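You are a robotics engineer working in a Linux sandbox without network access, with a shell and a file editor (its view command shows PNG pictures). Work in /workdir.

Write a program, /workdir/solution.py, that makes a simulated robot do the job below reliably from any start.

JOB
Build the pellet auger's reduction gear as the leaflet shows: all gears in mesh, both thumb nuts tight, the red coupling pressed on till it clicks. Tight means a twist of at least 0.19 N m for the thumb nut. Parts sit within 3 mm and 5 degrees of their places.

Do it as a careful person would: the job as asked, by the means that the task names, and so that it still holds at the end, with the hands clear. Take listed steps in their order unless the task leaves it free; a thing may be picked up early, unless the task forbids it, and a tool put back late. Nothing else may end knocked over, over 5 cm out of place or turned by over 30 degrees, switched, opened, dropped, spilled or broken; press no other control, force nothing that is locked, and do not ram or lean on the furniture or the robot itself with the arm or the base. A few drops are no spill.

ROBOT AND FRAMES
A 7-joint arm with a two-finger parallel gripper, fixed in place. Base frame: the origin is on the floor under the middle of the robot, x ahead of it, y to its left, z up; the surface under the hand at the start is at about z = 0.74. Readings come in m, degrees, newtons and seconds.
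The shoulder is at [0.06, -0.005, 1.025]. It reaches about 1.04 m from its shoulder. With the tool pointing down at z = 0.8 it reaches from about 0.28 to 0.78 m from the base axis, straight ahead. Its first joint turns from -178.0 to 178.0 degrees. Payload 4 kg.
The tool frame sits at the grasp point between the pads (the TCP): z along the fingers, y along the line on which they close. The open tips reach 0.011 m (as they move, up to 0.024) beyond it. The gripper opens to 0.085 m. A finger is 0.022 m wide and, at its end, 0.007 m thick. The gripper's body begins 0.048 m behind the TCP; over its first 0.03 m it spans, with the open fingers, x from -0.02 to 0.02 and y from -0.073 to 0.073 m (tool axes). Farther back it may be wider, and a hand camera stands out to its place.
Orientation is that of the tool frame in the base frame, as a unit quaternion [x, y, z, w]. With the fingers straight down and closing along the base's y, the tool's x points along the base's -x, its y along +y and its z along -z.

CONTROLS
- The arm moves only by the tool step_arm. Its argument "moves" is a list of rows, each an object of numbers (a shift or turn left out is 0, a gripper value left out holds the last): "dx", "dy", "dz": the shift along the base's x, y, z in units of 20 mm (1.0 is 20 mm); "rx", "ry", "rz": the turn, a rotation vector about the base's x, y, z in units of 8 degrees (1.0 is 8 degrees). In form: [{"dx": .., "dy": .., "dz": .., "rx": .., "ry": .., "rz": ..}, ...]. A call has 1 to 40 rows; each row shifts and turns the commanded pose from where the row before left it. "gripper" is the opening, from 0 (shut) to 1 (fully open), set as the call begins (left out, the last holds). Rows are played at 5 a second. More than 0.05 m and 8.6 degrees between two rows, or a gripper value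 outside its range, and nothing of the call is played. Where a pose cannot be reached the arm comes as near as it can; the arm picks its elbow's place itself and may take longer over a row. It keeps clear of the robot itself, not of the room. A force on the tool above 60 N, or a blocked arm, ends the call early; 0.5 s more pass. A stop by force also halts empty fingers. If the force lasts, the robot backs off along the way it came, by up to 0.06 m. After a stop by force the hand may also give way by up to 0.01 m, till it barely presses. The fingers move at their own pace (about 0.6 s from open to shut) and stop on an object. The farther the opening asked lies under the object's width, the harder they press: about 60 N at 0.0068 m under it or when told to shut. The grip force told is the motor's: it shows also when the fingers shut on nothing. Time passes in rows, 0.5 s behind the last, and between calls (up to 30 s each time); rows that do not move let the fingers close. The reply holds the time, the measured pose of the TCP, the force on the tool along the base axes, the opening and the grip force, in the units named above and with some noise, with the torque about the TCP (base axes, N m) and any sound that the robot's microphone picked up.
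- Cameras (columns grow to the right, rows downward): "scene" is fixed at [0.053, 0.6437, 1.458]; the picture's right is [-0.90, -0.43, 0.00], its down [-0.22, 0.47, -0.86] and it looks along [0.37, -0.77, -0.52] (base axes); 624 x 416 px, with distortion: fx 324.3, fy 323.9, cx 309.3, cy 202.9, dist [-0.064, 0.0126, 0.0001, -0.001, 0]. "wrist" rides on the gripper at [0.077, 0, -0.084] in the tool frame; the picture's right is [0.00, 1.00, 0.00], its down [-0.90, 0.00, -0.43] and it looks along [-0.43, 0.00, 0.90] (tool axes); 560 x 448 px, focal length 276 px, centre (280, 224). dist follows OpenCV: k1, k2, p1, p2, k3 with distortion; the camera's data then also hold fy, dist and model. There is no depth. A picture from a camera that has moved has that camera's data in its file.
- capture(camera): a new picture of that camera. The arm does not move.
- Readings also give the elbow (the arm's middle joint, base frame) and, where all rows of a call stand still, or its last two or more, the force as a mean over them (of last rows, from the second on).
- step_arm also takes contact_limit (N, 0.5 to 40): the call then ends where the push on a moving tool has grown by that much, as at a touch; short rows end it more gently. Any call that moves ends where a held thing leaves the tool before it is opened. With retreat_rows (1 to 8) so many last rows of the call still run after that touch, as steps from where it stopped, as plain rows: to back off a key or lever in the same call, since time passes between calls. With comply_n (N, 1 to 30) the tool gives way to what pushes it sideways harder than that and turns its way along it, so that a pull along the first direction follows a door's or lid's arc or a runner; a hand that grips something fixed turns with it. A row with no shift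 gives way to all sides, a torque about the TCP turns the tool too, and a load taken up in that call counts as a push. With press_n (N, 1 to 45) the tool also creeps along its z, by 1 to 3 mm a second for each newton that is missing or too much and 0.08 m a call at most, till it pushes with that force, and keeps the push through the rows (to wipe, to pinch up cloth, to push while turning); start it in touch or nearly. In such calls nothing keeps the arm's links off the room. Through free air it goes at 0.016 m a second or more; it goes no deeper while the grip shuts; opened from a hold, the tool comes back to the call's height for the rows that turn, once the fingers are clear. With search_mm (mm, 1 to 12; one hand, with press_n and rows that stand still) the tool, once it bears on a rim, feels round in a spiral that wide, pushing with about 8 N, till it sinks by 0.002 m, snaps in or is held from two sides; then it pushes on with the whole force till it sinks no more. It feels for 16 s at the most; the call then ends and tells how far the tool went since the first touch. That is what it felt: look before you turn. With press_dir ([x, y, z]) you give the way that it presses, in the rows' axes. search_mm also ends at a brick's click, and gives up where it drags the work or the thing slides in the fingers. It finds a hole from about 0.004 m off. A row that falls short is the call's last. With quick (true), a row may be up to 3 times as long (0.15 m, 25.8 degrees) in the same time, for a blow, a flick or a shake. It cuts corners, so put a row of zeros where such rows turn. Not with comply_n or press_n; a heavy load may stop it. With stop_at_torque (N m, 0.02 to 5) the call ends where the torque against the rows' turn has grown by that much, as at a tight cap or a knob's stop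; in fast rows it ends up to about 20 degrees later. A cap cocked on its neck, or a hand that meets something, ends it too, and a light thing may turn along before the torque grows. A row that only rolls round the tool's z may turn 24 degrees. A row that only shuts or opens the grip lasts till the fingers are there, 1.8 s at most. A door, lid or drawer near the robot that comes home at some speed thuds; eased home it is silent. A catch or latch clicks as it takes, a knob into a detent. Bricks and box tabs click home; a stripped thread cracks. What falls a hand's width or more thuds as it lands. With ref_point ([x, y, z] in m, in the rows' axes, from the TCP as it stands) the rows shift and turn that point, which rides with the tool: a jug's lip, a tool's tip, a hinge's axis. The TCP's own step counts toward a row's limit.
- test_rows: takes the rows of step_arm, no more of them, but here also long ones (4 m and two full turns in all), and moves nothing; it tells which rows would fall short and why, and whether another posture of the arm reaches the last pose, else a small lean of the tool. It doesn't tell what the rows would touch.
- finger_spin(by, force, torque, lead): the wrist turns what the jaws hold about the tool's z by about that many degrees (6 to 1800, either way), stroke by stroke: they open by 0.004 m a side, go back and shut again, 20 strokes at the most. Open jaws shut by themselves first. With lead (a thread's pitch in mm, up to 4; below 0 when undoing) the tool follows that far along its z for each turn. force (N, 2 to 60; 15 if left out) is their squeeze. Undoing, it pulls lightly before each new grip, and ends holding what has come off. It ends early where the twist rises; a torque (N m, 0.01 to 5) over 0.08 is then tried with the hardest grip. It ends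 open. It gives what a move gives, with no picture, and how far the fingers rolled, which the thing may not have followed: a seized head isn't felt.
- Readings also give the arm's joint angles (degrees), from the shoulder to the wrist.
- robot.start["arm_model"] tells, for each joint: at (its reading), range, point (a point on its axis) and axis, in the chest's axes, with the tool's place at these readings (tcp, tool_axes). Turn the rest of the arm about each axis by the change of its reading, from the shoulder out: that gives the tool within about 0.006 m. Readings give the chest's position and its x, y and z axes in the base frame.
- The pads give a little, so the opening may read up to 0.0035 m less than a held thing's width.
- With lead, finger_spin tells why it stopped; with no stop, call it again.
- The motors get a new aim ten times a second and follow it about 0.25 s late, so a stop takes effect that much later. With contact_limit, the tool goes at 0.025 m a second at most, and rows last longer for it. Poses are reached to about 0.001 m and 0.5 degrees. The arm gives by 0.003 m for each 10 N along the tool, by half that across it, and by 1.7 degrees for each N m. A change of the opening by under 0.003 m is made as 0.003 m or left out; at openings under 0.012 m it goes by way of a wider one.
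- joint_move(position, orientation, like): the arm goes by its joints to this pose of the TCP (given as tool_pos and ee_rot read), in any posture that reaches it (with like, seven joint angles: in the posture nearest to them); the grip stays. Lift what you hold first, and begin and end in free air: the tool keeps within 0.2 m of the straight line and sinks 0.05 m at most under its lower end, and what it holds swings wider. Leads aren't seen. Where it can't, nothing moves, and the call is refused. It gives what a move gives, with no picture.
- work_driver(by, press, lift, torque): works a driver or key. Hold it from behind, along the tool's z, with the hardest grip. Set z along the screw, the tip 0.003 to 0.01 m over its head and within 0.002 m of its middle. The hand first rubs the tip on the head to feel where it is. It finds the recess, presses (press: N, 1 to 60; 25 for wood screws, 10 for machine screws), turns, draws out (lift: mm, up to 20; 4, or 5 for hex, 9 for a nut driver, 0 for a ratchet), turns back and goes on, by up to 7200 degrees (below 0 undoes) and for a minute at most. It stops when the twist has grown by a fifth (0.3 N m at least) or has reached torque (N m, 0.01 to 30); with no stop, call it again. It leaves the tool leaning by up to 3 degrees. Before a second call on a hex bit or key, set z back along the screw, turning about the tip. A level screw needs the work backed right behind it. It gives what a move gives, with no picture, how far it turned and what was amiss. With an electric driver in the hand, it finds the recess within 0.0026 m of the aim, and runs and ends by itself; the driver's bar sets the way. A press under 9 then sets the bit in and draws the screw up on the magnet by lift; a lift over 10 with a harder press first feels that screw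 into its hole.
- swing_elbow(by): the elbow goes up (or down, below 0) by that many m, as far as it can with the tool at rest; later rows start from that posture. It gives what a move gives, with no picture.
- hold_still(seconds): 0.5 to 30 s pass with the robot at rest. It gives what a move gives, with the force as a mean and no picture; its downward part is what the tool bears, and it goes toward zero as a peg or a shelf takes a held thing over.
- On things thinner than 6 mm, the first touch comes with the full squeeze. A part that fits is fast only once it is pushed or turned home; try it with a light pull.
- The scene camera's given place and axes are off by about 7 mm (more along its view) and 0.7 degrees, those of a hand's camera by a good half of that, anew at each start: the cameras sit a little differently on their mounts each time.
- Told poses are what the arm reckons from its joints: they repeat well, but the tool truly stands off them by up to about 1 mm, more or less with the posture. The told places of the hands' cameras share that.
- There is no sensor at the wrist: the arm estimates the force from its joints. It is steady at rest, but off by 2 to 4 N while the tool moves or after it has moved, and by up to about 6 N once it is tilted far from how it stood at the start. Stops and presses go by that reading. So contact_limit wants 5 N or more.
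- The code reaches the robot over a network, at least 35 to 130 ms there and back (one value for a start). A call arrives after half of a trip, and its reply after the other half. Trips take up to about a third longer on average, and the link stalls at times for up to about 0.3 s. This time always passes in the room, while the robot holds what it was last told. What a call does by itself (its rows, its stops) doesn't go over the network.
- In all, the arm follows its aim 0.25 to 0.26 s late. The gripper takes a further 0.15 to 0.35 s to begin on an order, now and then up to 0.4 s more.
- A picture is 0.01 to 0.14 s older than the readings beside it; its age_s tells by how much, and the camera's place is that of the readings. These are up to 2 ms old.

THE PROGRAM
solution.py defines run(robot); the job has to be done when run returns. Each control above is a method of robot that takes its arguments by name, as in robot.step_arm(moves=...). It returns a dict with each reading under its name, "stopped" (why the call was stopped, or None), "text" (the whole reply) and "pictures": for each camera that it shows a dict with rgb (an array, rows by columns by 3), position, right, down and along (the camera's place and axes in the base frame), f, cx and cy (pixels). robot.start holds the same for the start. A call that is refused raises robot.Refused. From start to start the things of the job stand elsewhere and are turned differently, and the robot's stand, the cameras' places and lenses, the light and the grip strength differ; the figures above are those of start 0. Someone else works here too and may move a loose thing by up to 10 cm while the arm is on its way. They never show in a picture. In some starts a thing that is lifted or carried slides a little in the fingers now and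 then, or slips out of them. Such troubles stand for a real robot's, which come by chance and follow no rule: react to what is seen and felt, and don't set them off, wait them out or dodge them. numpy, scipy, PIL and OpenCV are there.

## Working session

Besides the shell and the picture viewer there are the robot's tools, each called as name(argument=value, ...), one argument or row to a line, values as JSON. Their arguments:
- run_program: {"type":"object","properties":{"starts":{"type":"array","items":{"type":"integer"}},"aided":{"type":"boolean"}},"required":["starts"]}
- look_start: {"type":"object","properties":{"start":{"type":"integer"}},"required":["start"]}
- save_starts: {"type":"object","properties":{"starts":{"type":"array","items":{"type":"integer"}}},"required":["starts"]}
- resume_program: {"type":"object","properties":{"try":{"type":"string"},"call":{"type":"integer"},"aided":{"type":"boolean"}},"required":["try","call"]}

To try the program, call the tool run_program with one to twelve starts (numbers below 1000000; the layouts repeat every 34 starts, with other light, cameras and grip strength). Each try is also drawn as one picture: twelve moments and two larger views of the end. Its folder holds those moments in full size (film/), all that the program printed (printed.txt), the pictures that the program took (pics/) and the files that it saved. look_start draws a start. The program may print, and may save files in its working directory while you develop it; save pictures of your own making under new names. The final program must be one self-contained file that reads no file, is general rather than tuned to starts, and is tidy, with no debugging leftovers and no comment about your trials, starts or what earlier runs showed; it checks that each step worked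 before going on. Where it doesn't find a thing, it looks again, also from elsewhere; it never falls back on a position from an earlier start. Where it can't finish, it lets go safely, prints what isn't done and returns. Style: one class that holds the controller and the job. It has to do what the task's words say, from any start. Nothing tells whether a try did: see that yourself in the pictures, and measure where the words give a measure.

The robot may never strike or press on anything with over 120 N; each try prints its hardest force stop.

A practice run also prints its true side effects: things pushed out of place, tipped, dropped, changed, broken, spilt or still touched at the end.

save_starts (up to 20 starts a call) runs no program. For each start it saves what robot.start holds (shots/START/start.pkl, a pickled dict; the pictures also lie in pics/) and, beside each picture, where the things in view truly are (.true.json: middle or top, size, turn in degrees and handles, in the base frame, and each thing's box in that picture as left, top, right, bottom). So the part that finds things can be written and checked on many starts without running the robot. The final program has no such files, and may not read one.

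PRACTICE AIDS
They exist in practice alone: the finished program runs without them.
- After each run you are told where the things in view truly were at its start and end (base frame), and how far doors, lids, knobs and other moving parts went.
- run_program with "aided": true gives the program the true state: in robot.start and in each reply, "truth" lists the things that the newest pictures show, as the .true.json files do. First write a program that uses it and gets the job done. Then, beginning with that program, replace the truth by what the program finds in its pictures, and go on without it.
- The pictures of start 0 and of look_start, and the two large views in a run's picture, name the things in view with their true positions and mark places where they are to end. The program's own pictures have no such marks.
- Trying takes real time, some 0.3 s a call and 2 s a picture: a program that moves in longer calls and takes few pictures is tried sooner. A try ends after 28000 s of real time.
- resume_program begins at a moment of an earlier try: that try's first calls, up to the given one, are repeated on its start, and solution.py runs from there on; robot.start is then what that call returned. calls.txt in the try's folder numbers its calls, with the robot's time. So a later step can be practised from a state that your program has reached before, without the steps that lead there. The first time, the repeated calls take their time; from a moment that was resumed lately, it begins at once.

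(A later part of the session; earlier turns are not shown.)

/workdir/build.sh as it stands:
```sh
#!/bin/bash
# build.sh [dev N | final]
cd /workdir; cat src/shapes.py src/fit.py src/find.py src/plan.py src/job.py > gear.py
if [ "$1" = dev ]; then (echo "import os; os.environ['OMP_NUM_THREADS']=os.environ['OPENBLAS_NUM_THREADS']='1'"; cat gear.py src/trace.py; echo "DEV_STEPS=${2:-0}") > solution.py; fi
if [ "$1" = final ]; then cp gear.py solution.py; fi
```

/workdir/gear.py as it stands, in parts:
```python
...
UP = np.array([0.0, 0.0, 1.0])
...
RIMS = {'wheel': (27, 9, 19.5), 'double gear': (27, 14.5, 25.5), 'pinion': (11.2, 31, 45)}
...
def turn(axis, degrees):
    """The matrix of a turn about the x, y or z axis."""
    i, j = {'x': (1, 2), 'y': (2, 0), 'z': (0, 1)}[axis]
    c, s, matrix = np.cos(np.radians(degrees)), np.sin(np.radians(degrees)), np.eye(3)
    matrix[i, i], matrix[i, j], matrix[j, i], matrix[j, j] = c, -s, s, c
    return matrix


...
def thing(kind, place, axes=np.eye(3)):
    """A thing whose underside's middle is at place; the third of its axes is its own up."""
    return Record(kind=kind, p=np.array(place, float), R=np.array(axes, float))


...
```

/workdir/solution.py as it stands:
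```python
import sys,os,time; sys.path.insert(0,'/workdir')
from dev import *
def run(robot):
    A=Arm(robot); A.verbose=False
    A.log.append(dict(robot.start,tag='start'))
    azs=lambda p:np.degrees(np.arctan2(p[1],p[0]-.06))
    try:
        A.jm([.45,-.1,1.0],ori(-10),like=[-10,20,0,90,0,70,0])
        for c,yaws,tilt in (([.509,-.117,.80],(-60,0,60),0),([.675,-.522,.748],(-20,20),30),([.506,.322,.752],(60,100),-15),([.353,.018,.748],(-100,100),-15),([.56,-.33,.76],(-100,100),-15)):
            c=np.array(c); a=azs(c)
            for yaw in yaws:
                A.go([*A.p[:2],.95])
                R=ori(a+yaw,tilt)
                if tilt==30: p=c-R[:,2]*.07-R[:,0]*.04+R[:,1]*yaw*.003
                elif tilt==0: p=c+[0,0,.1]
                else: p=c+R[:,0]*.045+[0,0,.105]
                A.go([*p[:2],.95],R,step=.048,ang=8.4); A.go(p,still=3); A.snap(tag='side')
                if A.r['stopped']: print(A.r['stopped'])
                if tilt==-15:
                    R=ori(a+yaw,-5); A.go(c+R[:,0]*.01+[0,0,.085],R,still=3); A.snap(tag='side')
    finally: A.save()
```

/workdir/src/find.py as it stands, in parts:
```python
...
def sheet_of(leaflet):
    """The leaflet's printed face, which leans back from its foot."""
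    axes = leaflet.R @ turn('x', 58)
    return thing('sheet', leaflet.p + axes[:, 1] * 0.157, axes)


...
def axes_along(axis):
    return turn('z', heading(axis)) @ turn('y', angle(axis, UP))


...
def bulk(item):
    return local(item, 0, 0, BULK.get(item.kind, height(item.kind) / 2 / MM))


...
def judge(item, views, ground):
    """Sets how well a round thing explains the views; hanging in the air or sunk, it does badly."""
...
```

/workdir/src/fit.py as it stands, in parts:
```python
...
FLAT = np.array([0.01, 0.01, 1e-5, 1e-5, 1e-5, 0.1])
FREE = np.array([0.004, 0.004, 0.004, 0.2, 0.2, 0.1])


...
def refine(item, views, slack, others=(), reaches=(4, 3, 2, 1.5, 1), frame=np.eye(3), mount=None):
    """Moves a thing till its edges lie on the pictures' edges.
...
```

```bash
cd /workdir && cat src/find.py
```

```text
# ------------------------------------------------------------------------------------------------
# Finding things: which shape, in which pose, best explains the colours and edges in the pictures
# ------------------------------------------------------------------------------------------------

# How each surface looks beside the room's mean tone, as blobs in hundredths: the share, the
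# middle (brightness, warmth, greenness) and the spread along these three.
COLOURS = {
    'table': [(77, -8, 4, 0, 16, 7, 2), (11, -48, 6, 0, 25, 9, 2),
              (6, -25, 23, 2, 20, 9, 2), (5, 17, -23, -2, 23, 11, 3),
              (2, -110, 17, 0, 29, 13, 4)],
    'board': [(84, 40, -19, 5, 12, 5, 2), (14, 12, -13, 5, 17, 5, 2),
              (1, -31, -8, 5, 25, 10, 2)],
    'board side': [(53, -31, -11, 3, 34, 11, 2), (47, -101, 7, 4, 34, 13, 4)],
    'green': [(66, 18, -51, 12, 16, 5, 2), (25, 43, -47, 7, 16, 5, 3),
              (9, -40, -53, 14, 36, 7, 3)],
    'green side': [(63, -103, -42, 15, 53, 15, 6), (37, -91, -8, 2, 45, 11, 4)],
    'steel': [(67, 62, -46, 1, 18, 5, 2), (24, -1, -41, 1, 26, 11, 2),
              (5, -54, -16, 1, 52, 18, 5), (4, -60, -55, -2, 28, 13, 2)],
    'steel side': [(31, -72, -3, 0, 32, 17, 4), (29, -14, -6, 5, 27, 13, 3),
                   (26, 6, -41, 1, 39, 9, 3), (15, -46, -53, 11, 33, 8, 3)],
    'brass': [(35, 17, 35, 25, 24, 12, 5), (27, -24, 64, 30, 33, 13, 4),
              (23, 53, -1, 18, 17, 13, 5), (15, 73, -39, 5, 12, 8, 3)],
    'brass side': [(33, -30, 15, 11, 46, 24, 9), (28, -94, 86, 27, 28, 19, 9),
                   (27, -124, 60, 6, 21, 21, 7), (13, -161, 36, -14, 16, 21, 10)],
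    'nylon': [(92, 73, -45, 2, 11, 5, 2), (8, 24, -33, 4, 33, 6, 2)],
    'nylon side': [(56, 48, -40, 3, 23, 6, 2), (34, -17, -26, 5, 29, 8, 2),
                   (10, -107, -6, 5, 43, 17, 4)],
    'black': [(56, -24, -48, 0, 42, 8, 2), (27, -62, -68, -4, 23, 9, 2),
              (16, -98, -38, -2, 57, 24, 4)],
    'black side': [(37, -95, -15, 0, 47, 20, 4), (36, -182, -37, 0, 16, 10, 5),
                   (28, -158, -18, -4, 25, 24, 7)],
    'red': [(40, 6, 45, -35, 13, 11, 5), (37, -7, 70, -46, 13, 10, 5),
            (23, 28, 13, -23, 14, 12, 6)],
    'red side': [(46, -89, 117, -66, 27, 14, 7), (41, -70, 69, -43, 41, 18, 10),
                 (13, -57, 24, -12, 36, 16, 7)],
    'wood': [(50, 63, -23, 7, 11, 9, 2), (43, 44, -6, 8, 15, 8, 2),
             (7, -9, 18, 9, 27, 14, 3)],
    'wood side': [(43, 33, -9, 7, 24, 10, 2), (36, -21, 15, 7, 27, 11, 2),
                  (22, -76, 44, 10, 28, 12, 3)],
    'bore': [(41, -34, -38, 2, 65, 11, 3), (39, -106, 16, 6, 57, 31, 14),
             (20, -194, -42, 0, 13, 11, 5)],
}
SURFACES = [*COLOURS, 'print', 'print side']
SHADE_LOW, SHADE_STEP, SHADES = np.array([-2.2, -0.9, -0.8]), np.array([0.1, 0.05, 0.025]), (32, 48, 56)
# The height (mm) on a part's axis at which it stands out most, where that is not its middle.
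BULK = {'wheel': 15, 'double gear': 21, 'pinion': 38}
REVERSIBLE = ('bearing', 'pin', 'short spacer', 'long spacer')


@lru_cache(None)
def likelihoods():
    """The log likelihood of each shade, one row a surface; print can look like anything."""
    shades = SHADE_LOW + (np.indices(SHADES).reshape(3, -1).T[:, None] + 0.5) * SHADE_STEP
    rows = []
    for blobs in COLOURS.values():
        share, centre, spread = np.split(np.array(blobs) / 100, [1, 4], axis=1)
        bell = np.exp(-0.5 * (((shades - centre) / spread) ** 2).sum(2)) / (2 * np.pi) ** 1.5
        rows.append(np.log(bell @ (share[:, 0] / spread.prod(1)) + 0.05))
    return np.array(rows + [np.max(rows, axis=0)] * 2, 'f4')


def tones(rgb):
    """Brightness, warmth and greenness."""
    mix = np.array([[1 / 3, 1, -0.5], [1 / 3, 0, 1], [1 / 3, -1, -0.5]], 'f4')
    return np.log(rgb.astype('f4') + 16) @ mix


def read_view(view, tone):
    """Gives a view the shade of each pixel and the way that its edges run."""
    bins = np.clip((tones(view.rgb) - tone - SHADE_LOW) / SHADE_STEP, 0, np.array(SHADES) - 1)
    view.shade = np.ravel_multi_index(np.moveaxis(bins.astype(int), 2, 0), SHADES).astype('i4')
    gx, gy = (cv2.Sobel(view.image, -1, dx, 1 - dx, scale=1 / 8) for dx in (1, 0))
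    xx, xy, yy = (gx * gx).sum(2), (gx * gy).sum(2), (gy * gy).sum(2)
    view.edges = ((xx - yy + 2j * xy) / (xx + yy + EDGE ** 2)).astype('c8')
    paint(view, [])


@lru_cache(None)
def surfaces(kind):
    """The surface of each stretch of a thing, where it faces up and where it faces aside."""
    names = [SLABS[kind][4]] if kind in SLABS else [point[2] for point in PROFILES[kind][1:]]
    return np.array([[SURFACES.index(name + side if name != 'bore' else name) for name in names]
                     for side in ('', ' side')])


def paint(view, items, afresh=True):
    """Marks what known things explain in a view, so that no other thing is found in it."""
    if afresh:
        view.depth, view.unclaimed = view.hand.copy(), np.ones(view.hand.shape, bool)
        view.explained = likelihoods()[0][view.shade]
    for item in [piece for item in items for piece in pieces_of(item)]:
        corners = middle(item) + (CORNERS * half_size(item.kind)) @ item.R.T
        u, v, _ = project(view, corners)
        u, v = np.clip(u, 0, view.hand.shape[1] - 1), np.clip(v, 0, ROWS - 1)
        v, u = np.mgrid[int(v.min()):int(v.max()) + 1, int(u.min()):int(u.max()) + 1].reshape(2, -1)
        eye = (view.eye - item.p) @ item.R
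        length, stretch, normal = cast(item.kind, eye, rays_at(view, u, v) @ item.R)
        front = length < view.depth[v, u]
        u, v, surface = u[front], v[front], surfaces(item.kind)[1 * (normal @ item.R[2] < 0.6), stretch]
        view.depth[v, u] = length[front]
        view.explained[v, u] = likelihoods()[surface[front], view.shade[v, u]]
        if len(u):
            u, v, z = project(view, item.p + outline(item.kind, eye, 0.5)[:, :3] @ item.R.T)
            for du, dv in product((-1, 0, 1), repeat=2):
                view.unclaimed.flat[pixel(view, u + du, v + dv)] = False


def gain_map(view, names):
    """How much better than so far one of these surfaces would explain each pixel (-1 to 1)."""
    best = likelihoods()[[SURFACES.index(name) for name in names]].max(0)
    return np.clip((best[view.shade] - view.explained) / 3, -1, 1)


def from_above(views, maps, area, z):
    """The mean of the views' maps over the cells of an area at height z, rows along y."""
    total = np.zeros((area.cells, area.cells, 2), 'f4')
    for view, values in zip(views, maps):
        lens = np.array([[view.f, 0, view.cx], [0, view.f, view.cy], [0, 0, 1]]) @ view.axes.T
        plane = np.c_[np.eye(3)[:, :2] * area.step, np.r_[area.corner, z] - view.eye]
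        free = (view.hand > 1).astype('f4')
        total += cv2.warpPerspective(cv2.merge([values * free, free]), lens @ plane, total.shape[:2],
                                     flags=cv2.INTER_LINEAR | cv2.WARP_INVERSE_MAP)
    return area.free * total[..., 0] / (total[..., 1] + 0.3)


def find_slabs(kind, views, area, count=1, floors=(TABLE,)):
    """Rough poses of the flat things of a kind, the likeliest first."""
    maps = [gain_map(view, [SLABS[kind][4]]) for view in views]
    inner = (2 * half_size(kind)[:2] / area.step).round().astype(int) // 2 * 2 + 1
    outer, centre, guesses = inner + 6, (area.cells / 2,) * 2, []
    for floor in floors:
        plan = from_above(views, maps, area, floor + height(kind))
        for yaw in range(0, 180, 3):
            spin = cv2.getRotationMatrix2D(centre, yaw, 1)
            turned = cv2.warpAffine(plan, spin, plan.shape)
            within = cv2.boxFilter(turned, -1, tuple(inner), normalize=False)
            around = cv2.boxFilter(turned, -1, tuple(outer), normalize=False) - within
            worth = (within - 2 * np.maximum(around, 0)) / inner.prod()
            for _ in range(count):
                _, best, _, (u, v) = cv2.minMaxLoc(worth)
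                cv2.circle(worth, (u, v), int(inner.min() * 0.8), -9, -1)
                place = area.corner + cv2.invertAffineTransform(spin) @ [u, v, 1] * area.step
                guesses.append((best, thing(kind, [*place, floor], turn('z', yaw))))
    found = []
    for worth, item in sorted(guesses, key=lambda guess: -guess[0]):
        if worth > 0.1 and all(np.linalg.norm(item.p - other.p) > 0.18 for other in found):
            found.append(item)
    return found[:count]


def face_label(base, views):
    """Turns the base's frame so that its red label lies where it belongs; False if none shows."""
    redness = []
    for way in (base.R, base.R @ turn('z', 180)):
        spots = np.array([base.p + way @ [x, y, 16] * MM for x in (-122, -110, -98) for y in (-32, -23)])
        redness.append(np.mean([(gain_map(view, ['red']).flat[pixel(view, *project(view, spots)[:2])]
                                 > 0.5) & in_sight(view, spots) for view in views]))
    if redness[1] > redness[0]:
        base.R = base.R @ turn('z', 180)
    return max(redness) > 2 * min(redness)


def fit_plate(rough, views, others=()):
    """The plate's pose near a rough one; it may rest on something with one side or one end."""
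    tries = []
    for roll, pitch in ((0, 0), (15, 0), (-15, 0), (0, 4), (0, -4)):
        axes = rough.R @ turn('x', roll) @ turn('y', pitch)
        lift = half_size('plate')[:2] @ abs(axes[2, :2])
        tries.append(refine(thing('plate', rough.p + UP * lift, axes), views, FREE * [2, 2, 1, 0.5, 0.2, 1],
                            others, reaches=(8, 6, 4, 3, 2, 1.5, 1), frame=axes))
    return max(tries, key=lambda item: item.match)


def find_leaflet(views, area):
    """The leaflet's front foot: its middle, and axes along it and toward its back."""
    white = from_above(views, [gain_map(view, ['nylon']) for view in views], area, TABLE) > 0.3
    white = cv2.morphologyEx(white.astype('u1'), cv2.MORPH_CLOSE, np.ones((5, 5)))
    white = cv2.morphologyEx(white, cv2.MORPH_OPEN, np.ones((3, 3)))
    shapes = [cv2.convexHull(shape)[:, 0] for shape
              in cv2.findContours(white, cv2.RETR_EXTERNAL, cv2.CHAIN_APPROX_SIMPLE)[0]]
    best = None
    for shape in shapes:
        if cv2.contourArea(shape) * area.step ** 2 > 0.03:
            corners = area.corner + cv2.approxPolyDP(shape, 2.5, True)[:, 0] * area.step
            for a, b in zip(corners, np.roll(corners, -1, 0)):
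                along, length = unit(np.r_[b - a, 0]), np.linalg.norm(b - a)
                back = np.cross(UP, along)
                if back[:2] @ a > 0.5 and length > (best.length if best else 0.25):
                    best = Record(p=np.r_[(a + b) / 2, TABLE], R=np.c_[along, back, UP], length=length)
    return best


def sheet_of(leaflet):
    """The leaflet's printed face, which leans back from its foot."""
    axes = leaflet.R @ turn('x', 58)
    return thing('sheet', leaflet.p + axes[:, 1] * 0.157, axes)


@lru_cache(None)
def template(kind, slant, fine):
    """What of a round thing shows from slant degrees off its axis, about its bulk.

    Its points are patches on it, patches just beside it, and, if fine, points on its edges.
    """
    size, anchor = np.linalg.norm(half_size(kind)), bulk(thing(kind, [0, 0, 0]))
    across = turn('y', slant)
    eye = anchor + across[:, 2] * 0.3
    step = np.sqrt(half_size(kind)[0] * size / (60 if fine else 16))
    spots = np.moveaxis(np.mgrid[-1.8 * size:1.8 * size:step, -1.5 * size:1.5 * size:step], 0, 2)
    rays = anchor + spots.reshape(-1, 2) @ across[:, :2].T - eye
    length, stretch, normal = cast(kind, eye, rays)
    met = np.isfinite(length)
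    away, nearest = ndimage.distance_transform_edt(
        ~ndimage.binary_fill_holes(met.reshape(spots.shape[:2])), step, return_indices=True)
    beside = np.flatnonzero(abs(away.ravel() - 0.0045) < 0.7 * step)
    nearest = np.ravel_multi_index(nearest, away.shape).ravel()[beside]
    edges = outline(kind, eye, 2.0, teeth=False)[:None if fine else 0]
    points = np.vstack([eye + rays[met] * length[met, None], eye + rays[beside], edges[:, :3]])
    return Record(points=points - anchor, stretch=stretch[met], normal=normal[met], along=edges[:, 3:],
                  beside=surfaces(kind)[0, stretch[nearest]], area=met.sum() * (step / MM) ** 2)


def evidence(kind, axes, places, views, fine=True):
    """How well a round thing with its bulk at each of the places explains the views.

    Gives three rows: the mean gain of its patches, that of its edges, and its gain in all.
    """
    centre, total, weight = places.mean(0), np.zeros((3, len(places))), 1e-9
    for view in views:
        eye = (view.eye - centre) @ axes
        shape = template(kind, int(round(angle(eye, UP) / 4) * 4), fine)
        facing = axes @ turn('z', heading(eye))
        first = np.array(project(view, centre))
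        spots = np.array(project(view, centre + shape.points @ facing.T), 'f4')
        u, v, z = spots[:, None] + (np.array(project(view, places)).T - first).T.astype('f4')[..., None]
        index = pixel(view, u, v)
        shown = view.depth.ravel()[index] > z - 0.003
        surface = np.r_[surfaces(kind)[1 * (shape.normal @ facing[2] < 0.6), shape.stretch], shape.beside]
        on, n = len(shape.stretch), len(surface)
        gain = likelihoods()[surface, view.shade.ravel()[index[:, :n]]] - view.explained.ravel()[index[:, :n]]
        gain = np.clip(gain / 3, -1, 1)
        colour = (gain * shown[:, :n])[:, :on].mean(1) - 0.8 * np.maximum(gain[:, on:], 0).mean(1)
        edge = np.zeros(len(places))
        if fine:
            u, v, _ = project(view, centre + (shape.points[n:] + shape.along * MM) @ facing.T)
            run = np.exp(-2j * np.arctan2(v - spots[1, n:], u - spots[0, n:])).astype('c8')
            index, shown = index[:, n:], shown[:, n:] & view.unclaimed.ravel()[index[:, n:]]
            edge = (-(view.edges.ravel()[index] * run).real * shown).mean(1)
        total += np.array([colour, edge, colour * shape.area + 6 * (edge - 0.15) * len(shape.along)]) / first[2]
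        weight += 1 / first[2]
    return total / weight


def axes_along(axis):
    return turn('z', heading(axis)) @ turn('y', angle(axis, UP))


def lattice(count, step):
    return (np.indices((count,) * 3).reshape(3, -1).T - count // 2) * step


def bulk(item):
    return local(item, 0, 0, BULK.get(item.kind, height(item.kind) / 2 / MM))


def lowest(kind, axes):
    """How far under its bulk a round thing reaches."""
    r, z = stretches(kind)[:, :2].T
    return -((z - BULK.get(kind, height(kind) / 2 / MM) * MM) * axes[2, 2] - r * np.hypot(*axes[:2, 2])).min()


def best_place(kind, way, places, views, fine):
    """Of the places for a part's bulk, with its axis along way: the best worth, way and place."""
    axes = axes_along(way)
    places = places + UP * max(0, TABLE - 0.001 + lowest(kind, axes) - places[:, 2].min())
    worth = evidence(kind, axes, places, views, fine)[2]
    return worth.max(), way, places[worth.argmax()]


def match_part(kind, seed, views, any_way):
    """The best poses of a kind of part near a seed point, and the best one the other way up."""
    ways = [UP, -UP]
    if any_way:
        ways += [turn('z', around) @ turn('y', tilt) @ UP for tilt in np.arange(1, 8) * 22.5
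                 for around in np.linspace(0, 360, int(16.5 * np.sin(np.radians(tilt))), endpoint=False)]
    if kind in REVERSIBLE:
        ways = [way for way in ways if way[2] > -0.01]

    def polish(worth, way, place):
        for lean, step in ((12, 0.0025), (6, 0.0012)):
            nearby = [axes_along(way) @ turn('z', around) @ turn('y', lean) @ UP
                      for around in range(0, 360 * any_way, 72)]
            worth, way, place = max((best_place(kind, w, place + lattice(5, step), views, True)
                                     for w in [way, *nearby]), key=FIRST)
        return worth, way, place

    places = seed + lattice(6, 0.004) + 0.002
    rough = sorted((best_place(kind, way, places, views, False) for way in ways), key=FIRST)
    results = sorted((polish(*guess) for guess in rough[-4 if any_way else -1:]), key=FIRST)[-2:]
    if kind not in REVERSIBLE:
        worth, way, place = results[-1]
        results.append(polish(worth, -way, place))
    items = [thing(kind, place, axes_along(way)) for _, way, place in results]
    for item in items:
        item.p += item.p - bulk(item)
    return items


def judge(item, views, ground):
    """Sets how well a round thing explains the views; hanging in the air or sunk, it does badly."""
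    item.colour, item.edge, item.worth = evidence(item.kind, item.R, bulk(item)[None], views)[:, 0]
    points = spread(item, skin(item.kind))
    sunk = (ground.floor[cell(ground, points)] - points[:, 2]).max()
    doubt = np.clip(max(-clash(ground, points) - 0.003, sunk - 0.0015) / 0.012, 0, 1)
    item.quality = item.colour + item.edge + item.match - doubt
    overturned = item.kind not in REVERSIBLE and item.R[2, 2] < -0.5
    item.worth = max(item.worth, 0) * (0.3 + item.match) * (1 - doubt) * (0.85 if overturned else 1)
    return item


def plausible(item):
    return item.match > (0.3 if item.quality > 1.15 else 0.45)


def settle(guesses, views, others, ground):
    """The best of some rough poses of a part, once each has been fitted and judged."""
    others = [other for other in others if np.linalg.norm(middle(other) - guesses[0].p) < 0.15]
    reaches = (5, 4, 3, 2, 2, 1.5, 1) if guesses[0].kind in RIMS else (3, 2, 1.5, 1)
    return max((judge(refine(item, views, FREE, others, reaches), views, ground)
                for item in guesses), key=lambda item: item.worth)


def nearest_views(views, point, count=4):
    seeing = [view for view in views if in_sight(view, point + CORNERS * 0.008).all()]
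    return sorted(seeing, key=lambda view: np.linalg.norm(view.eye - point))[:count]


def find_seeds(views, area):
    """Points at which the views agree that something small and unexplained stands.

    Each comes with its nearest views and the height of what it could rest on.
    """
    names = ['steel', 'brass', 'nylon', 'red', 'black', 'black side']
    maps = [cv2.GaussianBlur(np.maximum(gain_map(view, names), 0), (0, 0), 2) for view in views]
    levels = TABLE + np.arange(0.006, 0.09, 0.007)
    votes = np.array([cv2.GaussianBlur(from_above(views, maps, area, z), (0, 0), 0.003 / area.step)
                      for z in levels])
    best, reach, wide = votes.max(0), 2 * int(0.012 / area.step) + 1, 2 * int(0.06 / area.step) + 1
    best = cv2.GaussianBlur(best, (0, 0), 0.002 / area.step) - cv2.blur(votes[1], (wide, wide))
    rows, columns = np.nonzero((best == cv2.dilate(best, np.ones((reach, reach)))) & (best > 0.2))
    seeds = np.c_[area.corner + np.c_[columns, rows] * area.step, levels[votes.argmax(0)[rows, columns]]]
    floors = cv2.dilate(area.top, np.ones((reach * 2 + 1,) * 2))
    seeds = [Record(p=seed, views=nearest_views(views, seed), floor=floors[cell(area, seed)])
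             for seed in seeds[np.argsort(-best[rows, columns])]]
    return [seed for seed in seeds if len(seed.views) > 1]


def guess_parts(kind, count, seeds, any_way):
    """Rough poses of a kind of part at the seeds that look most like it, with their views."""
    ways = [UP] + [turn('z', around) @ turn('y', tilt) @ UP for tilt in (45, 90)
                   for around in range(0, 360 * any_way, 60)]
    places = lattice(5, 0.01 if kind in RIMS else 0.004)
    places = places[abs(places[:, 2]) < 0.6 * places.max()]
    rough, taken = [], []
    for seed in seeds[:25 if any_way else 80]:
        tops = [seed.floor + lowest(kind, axes_along(way)) for way in ways]
        rough.append((*max((best_place(kind, way, np.minimum(seed.p, [9, 9, top]) + places, seed.views, False)
                            for way, top in zip(ways, tops)), key=FIRST), seed.views))
    for worth, _, place, near in sorted(rough, key=FIRST, reverse=True):
        if worth > 0 and len(taken) < count and all(np.linalg.norm(place - p) > 0.008 for p in taken):
            taken.append(place)
            yield match_part(kind, place, near, any_way), near


def find_parts(wanted, views, area, known, hints=()):
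    """Looks for the wanted kinds of round parts: first for those on end, then for the rest.

    Hints are parts as they were last seen; they compete with the fresh guesses.
    """
    wanted, found, ground = list(wanted), [], relief(area, known, area.step)
    hints = [([hint], nearest_views(views, bulk(hint))) for hint in hints]
    for any_way, least in ((False, 1.55), (False, 1.55), (True, 1.15), (True, 0.9)):
        seeds = find_seeds(views, ground) if wanted else []
        guesses = [guess for kind in sorted(set(wanted))
                   for guess in guess_parts(kind, wanted.count(kind) + 3, seeds, any_way)]
        guesses += [([thing(hint.kind, hint.p, hint.R)], near) for (hint,), near in hints
                    if near and hint.kind in wanted]
        guesses = [(settle(poses, near, known + found, ground), near) for poses, near in guesses]
        for item, near in sorted(guesses, key=lambda guess: -guess[0].worth):
            if item.kind in wanted and judge(item, near, ground).quality > least and plausible(item):
                wanted.remove(item.kind)
                found.append(item)
                for view in views:
                    paint(view, [item], afresh=False)
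    return found


def find_fixtures(board, views):
    """The pegs and holders on a board, and the pin that stands in a holder."""
    found = []
    for x, y in product((-78, 0, 78), (-95, 0, 95)):
        place = local(board, x, y, 12)
        near = nearest_views(views, place)
        best = thing('peg', place)
        if x and near:
            kind = 'shaft holder' if y else 'pin holder'
            places = bulk(thing(kind, place)) + lattice(9, 0.002) * [1, 1, 0]
            _, edge, _ = evidence(kind, np.eye(3), places[::9], near)
            if edge.max() > 0.3:
                best = refine(thing(kind, [*places[::9][edge.argmax(), :2], place[2]]), near, FLAT / 4)
        found.append(best)
    return found


def find_pin(holder, views):
    """The pin that stands in a holder, as a list of one or none."""
    near = nearest_views(views, holder.p + UP * 0.04)
    if not near:
        return []
    pin = refine(thing('pin', holder.p), near, [0.001, 0.001, 0.0005, 0.02, 0.02, 0.01], [holder])
    return [pin] if pin.match > 0.3 else []


def find_on_axis(seated, most, views, others):
    """The best fit of a part in its seat or up to most mm straight above it."""
    tries = [refine(thing(seated.kind, seated.p + UP * up * MM, seated.R), views,
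                    [0.0005, 0.0005, 0.001, 0.01, 0.01, 0.003], others, reaches=(2, 1.5, 1))
             for up in np.arange(0, most, 2.5)]
    return max(tries, key=lambda item: item.match - 0.05 * (item.p[2] > seated.p[2] + 0.002))


def lies_on(part, slab):
    """Whether some of a part is over a flat thing."""
    points = (spread(part, skin(part.kind)[::5]) - slab.p) @ slab.R
    over = (abs(points[:, :2]) < half_size(slab.kind)[:2]).all(1) & (points[:, 2] > height(slab.kind) - MM)
    return part is not slab and bool(over.any())
```

```bash
cd /workdir && ./build.sh dev 4 && python3 -c "import ast;ast.parse(open('solution.py').read())"; nproc; free -m
```

```text
2
               total        used        free      shared  buff/cache   available
Mem:            3984         334        3585          13         285        3650
Swap:              0           0           0
```

run_program(
  starts=[9,3],
  aided=true,
)

```text
start 9: the program ran to its end; ended at 19 s after 8 calls; force stops 0; side effects: none; picture: runs/021_start9/film.png
truly, at the start (base frame, m): gear base middle [0.481, 0.329, 0.779], turned -45.0 degrees; sealed bearing middle [0.224, 0.299, 0.744], turned -73.0 degrees; axle pin middle [0.271, 0.465, 0.78], turned -45.0 degrees; double gear middle [0.455, 0.495, 0.753], turned 127.0 degrees; long spacer middle [0.278, 0.538, 0.772], turned -87.0 degrees; sealed bearing middle [0.499, 0.05, 0.756], turned -7.0 degrees; sealed bearing middle [0.568, 0.084, 0.756], turned -116.0 degrees; axle pin middle [0.578, 0.158, 0.78], turned -45.0 degrees; double gear middle [0.695, -0.033, 0.753], turned -83.0 degrees; short spacer middle [0.596, 0.217, 0.758], turned -24.0 degrees; long spacer middle [0.774, 0.185, 0.76],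 turned 161.0 degrees; brass gear wheel middle [0.391, 0.51, 0.781], turned 129.0 degrees; motor pinion middle [0.61, 0.389, 0.775], turned 92.0 degrees; bearing plate middle [0.348, 0.202, 0.745], turned 161.0 degrees; thumb nut middle [0.247, 0.726, 0.748], turned -18.0 degrees; thumb nut middle [0.526, -0.072, 0.748], turned -104.0 degrees
truly, at the end (base frame, m): gear base middle [0.481, 0.329, 0.779], turned -45.0 degrees; sealed bearing middle [0.224, 0.299, 0.744], turned -73.0 degrees; sealed bearing middle [0.022, 0.559, 0.744], turned 118.0 degrees; axle pin middle [0.271, 0.465, 0.78], turned -45.0 degrees; double gear middle [0.455, 0.495, 0.753], turned 127.0 degrees; long spacer middle [0.278, 0.538, 0.772], turned -87.0 degrees; sealed bearing middle [0.499, 0.05, 0.756], turned -7.0 degrees; sealed bearing middle [0.568, 0.084, 0.756], turned -116.0 degrees; axle pin middle [0.578, 0.158, 0.78], turned -45.0 degrees; double gear middle [0.695, -0.033, 0.753], turned -83.0 degrees; short spacer middle [0.596, 0.217, 0.758], turned -24.0 degrees; long spacer middle [0.774, 0.185, 0.76], turned 161.0 degrees; brass gear wheel middle [0.391, 0.51, 0.781], turned 129.0 degrees; motor pinion middle [0.61, 0.389, 0.775], turned 92.0 degrees; bearing plate middle [0.348, 0.202, 0.745], turned 161.0 degrees; thumb nut middle [0.247, 0.726, 0.748], turned -18.0 degrees
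^^^^^^^
  File "solution.py", line 1832, in g
    try: r = f(*a, **k)
             ~^^^^^^^^^
  File "solution.py", line 1397, in find_base
    paint(view, [sheet_of(self.leaflet)] * bool(self.leaflet))
                 ~~~~~~~~^^^^^^^^^^^^^^
  File "solution.py", line 686, in sheet_of
    axes = leaflet.R @ turn('x', 58)
           ^^^^^^^^^
AttributeError: 'NoneType' object has no attribute 'R'

sim 18 real 12 cpu 1 MB 167

start 3: the program ran to its end; ended at 16 s after 8 calls; force stops 0; side effects: none; picture: runs/021_start3/film.png
truly, at the start (base frame, m): gear base middle [0.436, 0.412, 0.779], turned 126.0 degrees; sealed bearing middle [0.345, 0.15, 0.744], turned 66.0 degrees; sealed bearing middle [0.149, 0.695, 0.752], turned 1.0 degrees; axle pin middle [0.235, 0.5, 0.78], turned -45.0 degrees; double gear middle [0.261, 0.741, 0.753], turned -167.0 degrees; short spacer middle [0.026, 0.654, 0.746], turned -149.0 degrees; long spacer middle [0.16, 0.763, 0.76], turned 76.0 degrees; sealed bearing middle [0.335, 0.344, 0.744], turned 82.0 degrees; sealed bearing middle [0.232, 0.248, 0.744], turned 114.0 degrees; axle pin middle [0.528, 0.121, 0.78], turned -36.0 degrees; double gear middle [0.67, -0.035, 0.753], turned -174.0 degrees; short spacer middle [0.576, 0.261, 0.747], turned 42.0 degrees; long spacer middle [0.593, 0.048, 0.772], turned -68.0 degrees; brass gear wheel middle [0.0, 0.594, 0.778], turned -143.0 degrees; motor pinion middle [0.508, 0.473, 0.775], turned 63.0 degrees; bearing plate middle [0.335, 0.246, 0.745], turned -44.0 degrees
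truly, at the end (base frame, m): gear base middle [0.436, 0.412, 0.779], turned 126.0 degrees; sealed bearing middle [0.345, 0.15, 0.744], turned 66.0 degrees; sealed bearing middle [0.149, 0.695, 0.752], turned 1.0 degrees; axle pin middle [0.235, 0.5, 0.78], turned -45.0 degrees; double gear middle [0.261, 0.741, 0.753], turned -167.0 degrees; short spacer middle [0.026, 0.654, 0.746], turned -149.0 degrees; long spacer middle [0.16, 0.763, 0.76], turned 76.0 degrees; sealed bearing middle [0.335, 0.344, 0.744], turned 82.0 degrees; sealed bearing middle [0.232, 0.248, 0.744], turned 114.0 degrees; axle pin middle [0.528, 0.121, 0.78], turned -36.0 degrees; double gear middle [0.67, -0.035, 0.753], turned -174.0 degrees; short spacer middle [0.576, 0.261, 0.747], turned 42.0 degrees; long spacer middle [0.593, 0.048, 0.772], turned -68.0 degrees; brass gear wheel middle [0.0, 0.594, 0.778], turned -143.0 degrees; motor pinion middle [0.508, 0.473, 0.775], turned 63.0 degrees; bearing plate middle [0.335, 0.246, 0.745], turned -44.0 degrees
^^^^^^^
  File "solution.py", line 1832, in g
    try: r = f(*a, **k)
             ~^^^^^^^^^
  File "solution.py", line 1397, in find_base
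    paint(view, [sheet_of(self.leaflet)] * bool(self.leaflet))
                 ~~~~~~~~^^^^^^^^^^^^^^
  File "solution.py", line 686, in sheet_of
    axes = leaflet.R @ turn('x', 58)
           ^^^^^^^^^
AttributeError: 'NoneType' object has no attribute 'R'

sim 16 real 10 cpu 1 MB 167
```

```bash
cd /workdir && python3 - <<'E'
import re
p='src/find.py'; s=open(p).read()
s=s.replace('''    """The leaflet's printed face, which leans back from its foot."""
    axes = leaflet.R @ turn('x', 58)
    return thing('sheet', leaflet.p + axes[:, 1] * 0.157, axes)
''','''    """The leaflet's printed face, which leans back from its foot, as a list of one or none."""
    if leaflet is None:
        return []
    axes = leaflet.R @ turn('x', 58)
    return [thing('sheet', leaflet.p + axes[:, 1] * 0.157, axes)]
''')
s=s.replace('''    reaches = (5, 4, 3, 2, 2, 1.5, 1) if guesses[0].kind in RIMS else (3, 2, 1.5, 1)
    return max((judge(refine(item, views, FREE, others, reaches), views, ground)
                for item in guesses), key=lambda item: item.worth)
''','''    reaches = (5, 4, 3, 2, 2, 1.5, 1) if guesses[0].kind in RIMS else (3, 2, 1.5, 1)
    tries = [(stood_up(item), LEVEL) for item in guesses[-2:] if abs(item.R[2, 2]) > 0.93]
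    tries += [(item, FREE) for item in guesses]
    return max((judge(refine(item, views, slack, others, reaches), views, ground)
                for item, slack in tries), key=lambda item: item.worth)
''')
s=s.replace('''def settle(''','''def stood_up(item):
    """A thing turned about its bulk so that its axis is plumb."""
    plumb = thing(item.kind, [0, 0, 0], axes_along(UP * np.sign(item.R[2, 2])))
    plumb.p += bulk(item) - bulk(plumb)
    return plumb


def settle(''')
s=s.replace('''    item.worth = max(item.worth, 0) * (0.3 + item.match) * (1 - doubt) * (0.85 if overturned else 1)
''','''    likely = (0.85 if overturned else 1) * (1.06 if abs(item.R[2, 2]) > 0.9999 else 1)
    item.worth = max(item.worth, 0) * (0.3 + item.match) * (1 - doubt) * likely
''')
s=s.replace('''    tries = []
    for roll, pitch in ((0, 0), (15, 0), (-15, 0), (0, 4), (0, -4)):''','''    reaches = (8, 6, 4, 3, 2, 1.5, 1)
    level = refine(thing('plate', rough.p, rough.R), views, FLAT + np.eye(6)[2] * 0.001, others, reaches)
    tries = []
    for roll, pitch in ((0, 0), (15, 0), (-15, 0), (0, 4), (0, -4)):''')
s=s.replace('''                            others, reaches=(8, 6, 4, 3, 2, 1.5, 1), frame=axes))
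    return max(tries, key=lambda item: item.match)
''','''                            others, reaches, frame=axes))
    best = max(tries, key=lambda item: item.match)
    return level if level.match > best.match - 0.04 else best
''')
open(p,'w').write(s)
p='src/fit.py'; s=open(p).read()
s=s.replace('''FREE = np.array([0.004, 0.004, 0.004, 0.2, 0.2, 0.1])
''','''LEVEL = np.array([0.004, 0.004, 0.004, 1e-5, 1e-5, 0.1])
FREE = np.array([0.004, 0.004, 0.004, 0.2, 0.2, 0.1])
''')
open(p,'w').write(s)
p='src/job.py'; s=open(p).read()
s=s.replace("[sheet_of(self.leaflet)] * bool(self.leaflet)","sheet_of(self.leaflet)")
open(p,'w').write(s)
E
grep -n "sheet_of" *.py src/*.py | grep -v "^gear\|^solution"; cat tf.sh; ./build.sh dev 4
```

```text
t_dbg.py:9:    for v in V: paint(v,[sheet_of(lf)])
t_find.py:18:    for v in V: paint(v,[sheet_of(lf)])
t_find.py:40:            for v in V: paint(v,[sheet_of(lf)]+known+fx+[f for f in F if np.linalg.norm(f.p-t.p)>.03])
src/find.py:198:def sheet_of(leaflet):
src/job.py:230:            paint(view, sheet_of(self.leaflet) + self.known())
src/job.py:235:            paint(view, sheet_of(self.leaflet))
cd /workdir; ./build.sh; export OMP_NUM_THREADS=1 OPENBLAS_NUM_THREADS=1; rm -f tmp/a1.png tmp/a2.png
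python3 t_find.py 0,3,5,9,12 tmp/a1.png > tmp/o1 & python3 t_find.py 16,21,24,28,33 tmp/a2.png > tmp/o2; wait; cat tmp/o1 tmp/o2
python3 -c "
import cv2,numpy as np
I=[i for i in (cv2.imread('tmp/a1.png'),cv2.imread('tmp/a2.png')) if i is not None]; cv2.imwrite('tmp/a.png',np.vstack(I))"
```

run_program(
  starts=[9,3],
  aided=true,
)

```text
start 9: the program ran to its end; ended at 274 s after 175 calls; force stops 0; side effects: none; picture: runs/022_start9/film.png
truly, at the start (base frame, m): gear base middle [0.481, 0.329, 0.779], turned -45.0 degrees; sealed bearing middle [0.224, 0.299, 0.744], turned -73.0 degrees; axle pin middle [0.271, 0.465, 0.78], turned -45.0 degrees; double gear middle [0.455, 0.495, 0.753], turned 127.0 degrees; long spacer middle [0.278, 0.538, 0.772], turned -87.0 degrees; sealed bearing middle [0.499, 0.05, 0.756], turned -7.0 degrees; sealed bearing middle [0.568, 0.084, 0.756], turned -116.0 degrees; axle pin middle [0.578, 0.158, 0.78], turned -45.0 degrees; double gear middle [0.695, -0.033, 0.753], turned -83.0 degrees; short spacer middle [0.596, 0.217, 0.758], turned -24.0 degrees; long spacer middle [0.774, 0.185, 0.76], turned 161.0 degrees; brass gear wheel middle [0.391, 0.51, 0.781], turned 129.0 degrees; motor pinion middle [0.61, 0.389, 0.775], turned 92.0 degrees; bearing plate middle [0.348, 0.202, 0.745], turned 161.0 degrees; thumb nut middle [0.247, 0.726, 0.748], turned -18.0 degrees; thumb nut middle [0.526, -0.072, 0.748], turned -104.0 degrees
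truly, at the end (base frame, m): gear base middle [0.481, 0.329, 0.779], turned -45.0 degrees; sealed bearing middle [0.224, 0.299, 0.744], turned -73.0 degrees; sealed bearing middle [0.522, 0.289, 0.755], turned 27.0 degrees; axle pin middle [0.495, 0.316, 0.774], turned -84.0 degrees; double gear middle [0.455, 0.495, 0.753], turned 127.0 degrees; long spacer middle [0.278, 0.538, 0.772], turned -87.0 degrees; sealed bearing middle [0.499, 0.05, 0.756], turned -7.0 degrees; sealed bearing middle [0.441, 0.37, 0.755], turned -131.0 degrees; axle pin middle [0.468, 0.343, 0.774], turned -7.0 degrees; double gear middle [0.695, -0.033, 0.753], turned -83.0 degrees; short spacer middle [0.596, 0.217, 0.758], turned -24.0 degrees; long spacer middle [0.774, 0.185, 0.76], turned 161.0 degrees; brass gear wheel middle [0.391, 0.51, 0.781], turned 129.0 degrees; motor pinion middle [0.61, 0.389, 0.775], turned 92.0 degrees; bearing plate middle [0.348, 0.202, 0.745], turned 161.0 degrees; thumb nut middle [0.247, 0.726, 0.748], turned -18.0 degrees
The reduction gear is built.
sim 274 real 398 cpu 9 MB 370

start 3: the program ran to its end; ended at 288 s after 180 calls; force stops 0; side effects: none; picture: runs/022_start3/film.png
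truly, at the start (base frame, m): gear base middle [0.436, 0.412, 0.779], turned 126.0 degrees; sealed bearing middle [0.345, 0.15, 0.744], turned 66.0 degrees; sealed bearing middle [0.149, 0.695, 0.752], turned 1.0 degrees; axle pin middle [0.235, 0.5, 0.78], turned -45.0 degrees; double gear middle [0.261, 0.741, 0.753], turned -167.0 degrees; short spacer middle [0.026, 0.654, 0.746], turned -149.0 degrees; long spacer middle [0.16, 0.763, 0.76], turned 76.0 degrees; sealed bearing middle [0.335, 0.344, 0.744], turned 82.0 degrees; sealed bearing middle [0.232, 0.248, 0.744], turned 114.0 degrees; axle pin middle [0.528, 0.121, 0.78], turned -36.0 degrees; double gear middle [0.67, -0.035, 0.753], turned -174.0 degrees; short spacer middle [0.576, 0.261, 0.747], turned 42.0 degrees; long spacer middle [0.593, 0.048, 0.772], turned -68.0 degrees; brass gear wheel middle [0.0, 0.594, 0.778], turned -143.0 degrees; motor pinion middle [0.508, 0.473, 0.775], turned 63.0 degrees; bearing plate middle [0.335, 0.246, 0.745], turned -44.0 degrees
truly, at the end (base frame, m): gear base middle [0.436, 0.412, 0.779], turned 126.0 degrees; sealed bearing middle [0.345, 0.15, 0.744], turned 66.0 degrees; sealed bearing middle [0.148, 0.695, 0.752], turned 1.0 degrees; axle pin middle [0.447, 0.396, 0.774], turned -60.0 degrees; double gear middle [0.261, 0.741, 0.753], turned -167.0 degrees; short spacer middle [0.026, 0.654, 0.746], turned -149.0 degrees; long spacer middle [0.16, 0.763, 0.76], turned 76.0 degrees; sealed bearing middle [0.47, 0.366, 0.755], turned 121.0 degrees; sealed bearing middle [0.402, 0.458, 0.758], turned 135.0 degrees; axle pin middle [0.425, 0.427, 0.774], turned -3.0 degrees; double gear middle [0.67, -0.035, 0.753], turned -174.0 degrees; short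 spacer middle [0.576, 0.261, 0.747], turned 42.0 degrees; long spacer middle [0.593, 0.048, 0.772], turned -68.0 degrees; brass gear wheel middle [0.0, 0.594, 0.778], turned -143.0 degrees; motor pinion middle [0.508, 0.473, 0.775], turned 63.0 degrees; bearing plate middle [0.335, 0.246, 0.745], turned -44.0 degrees
The reduction gear is built.
sim 288 real 394 cpu 9 MB 370
```

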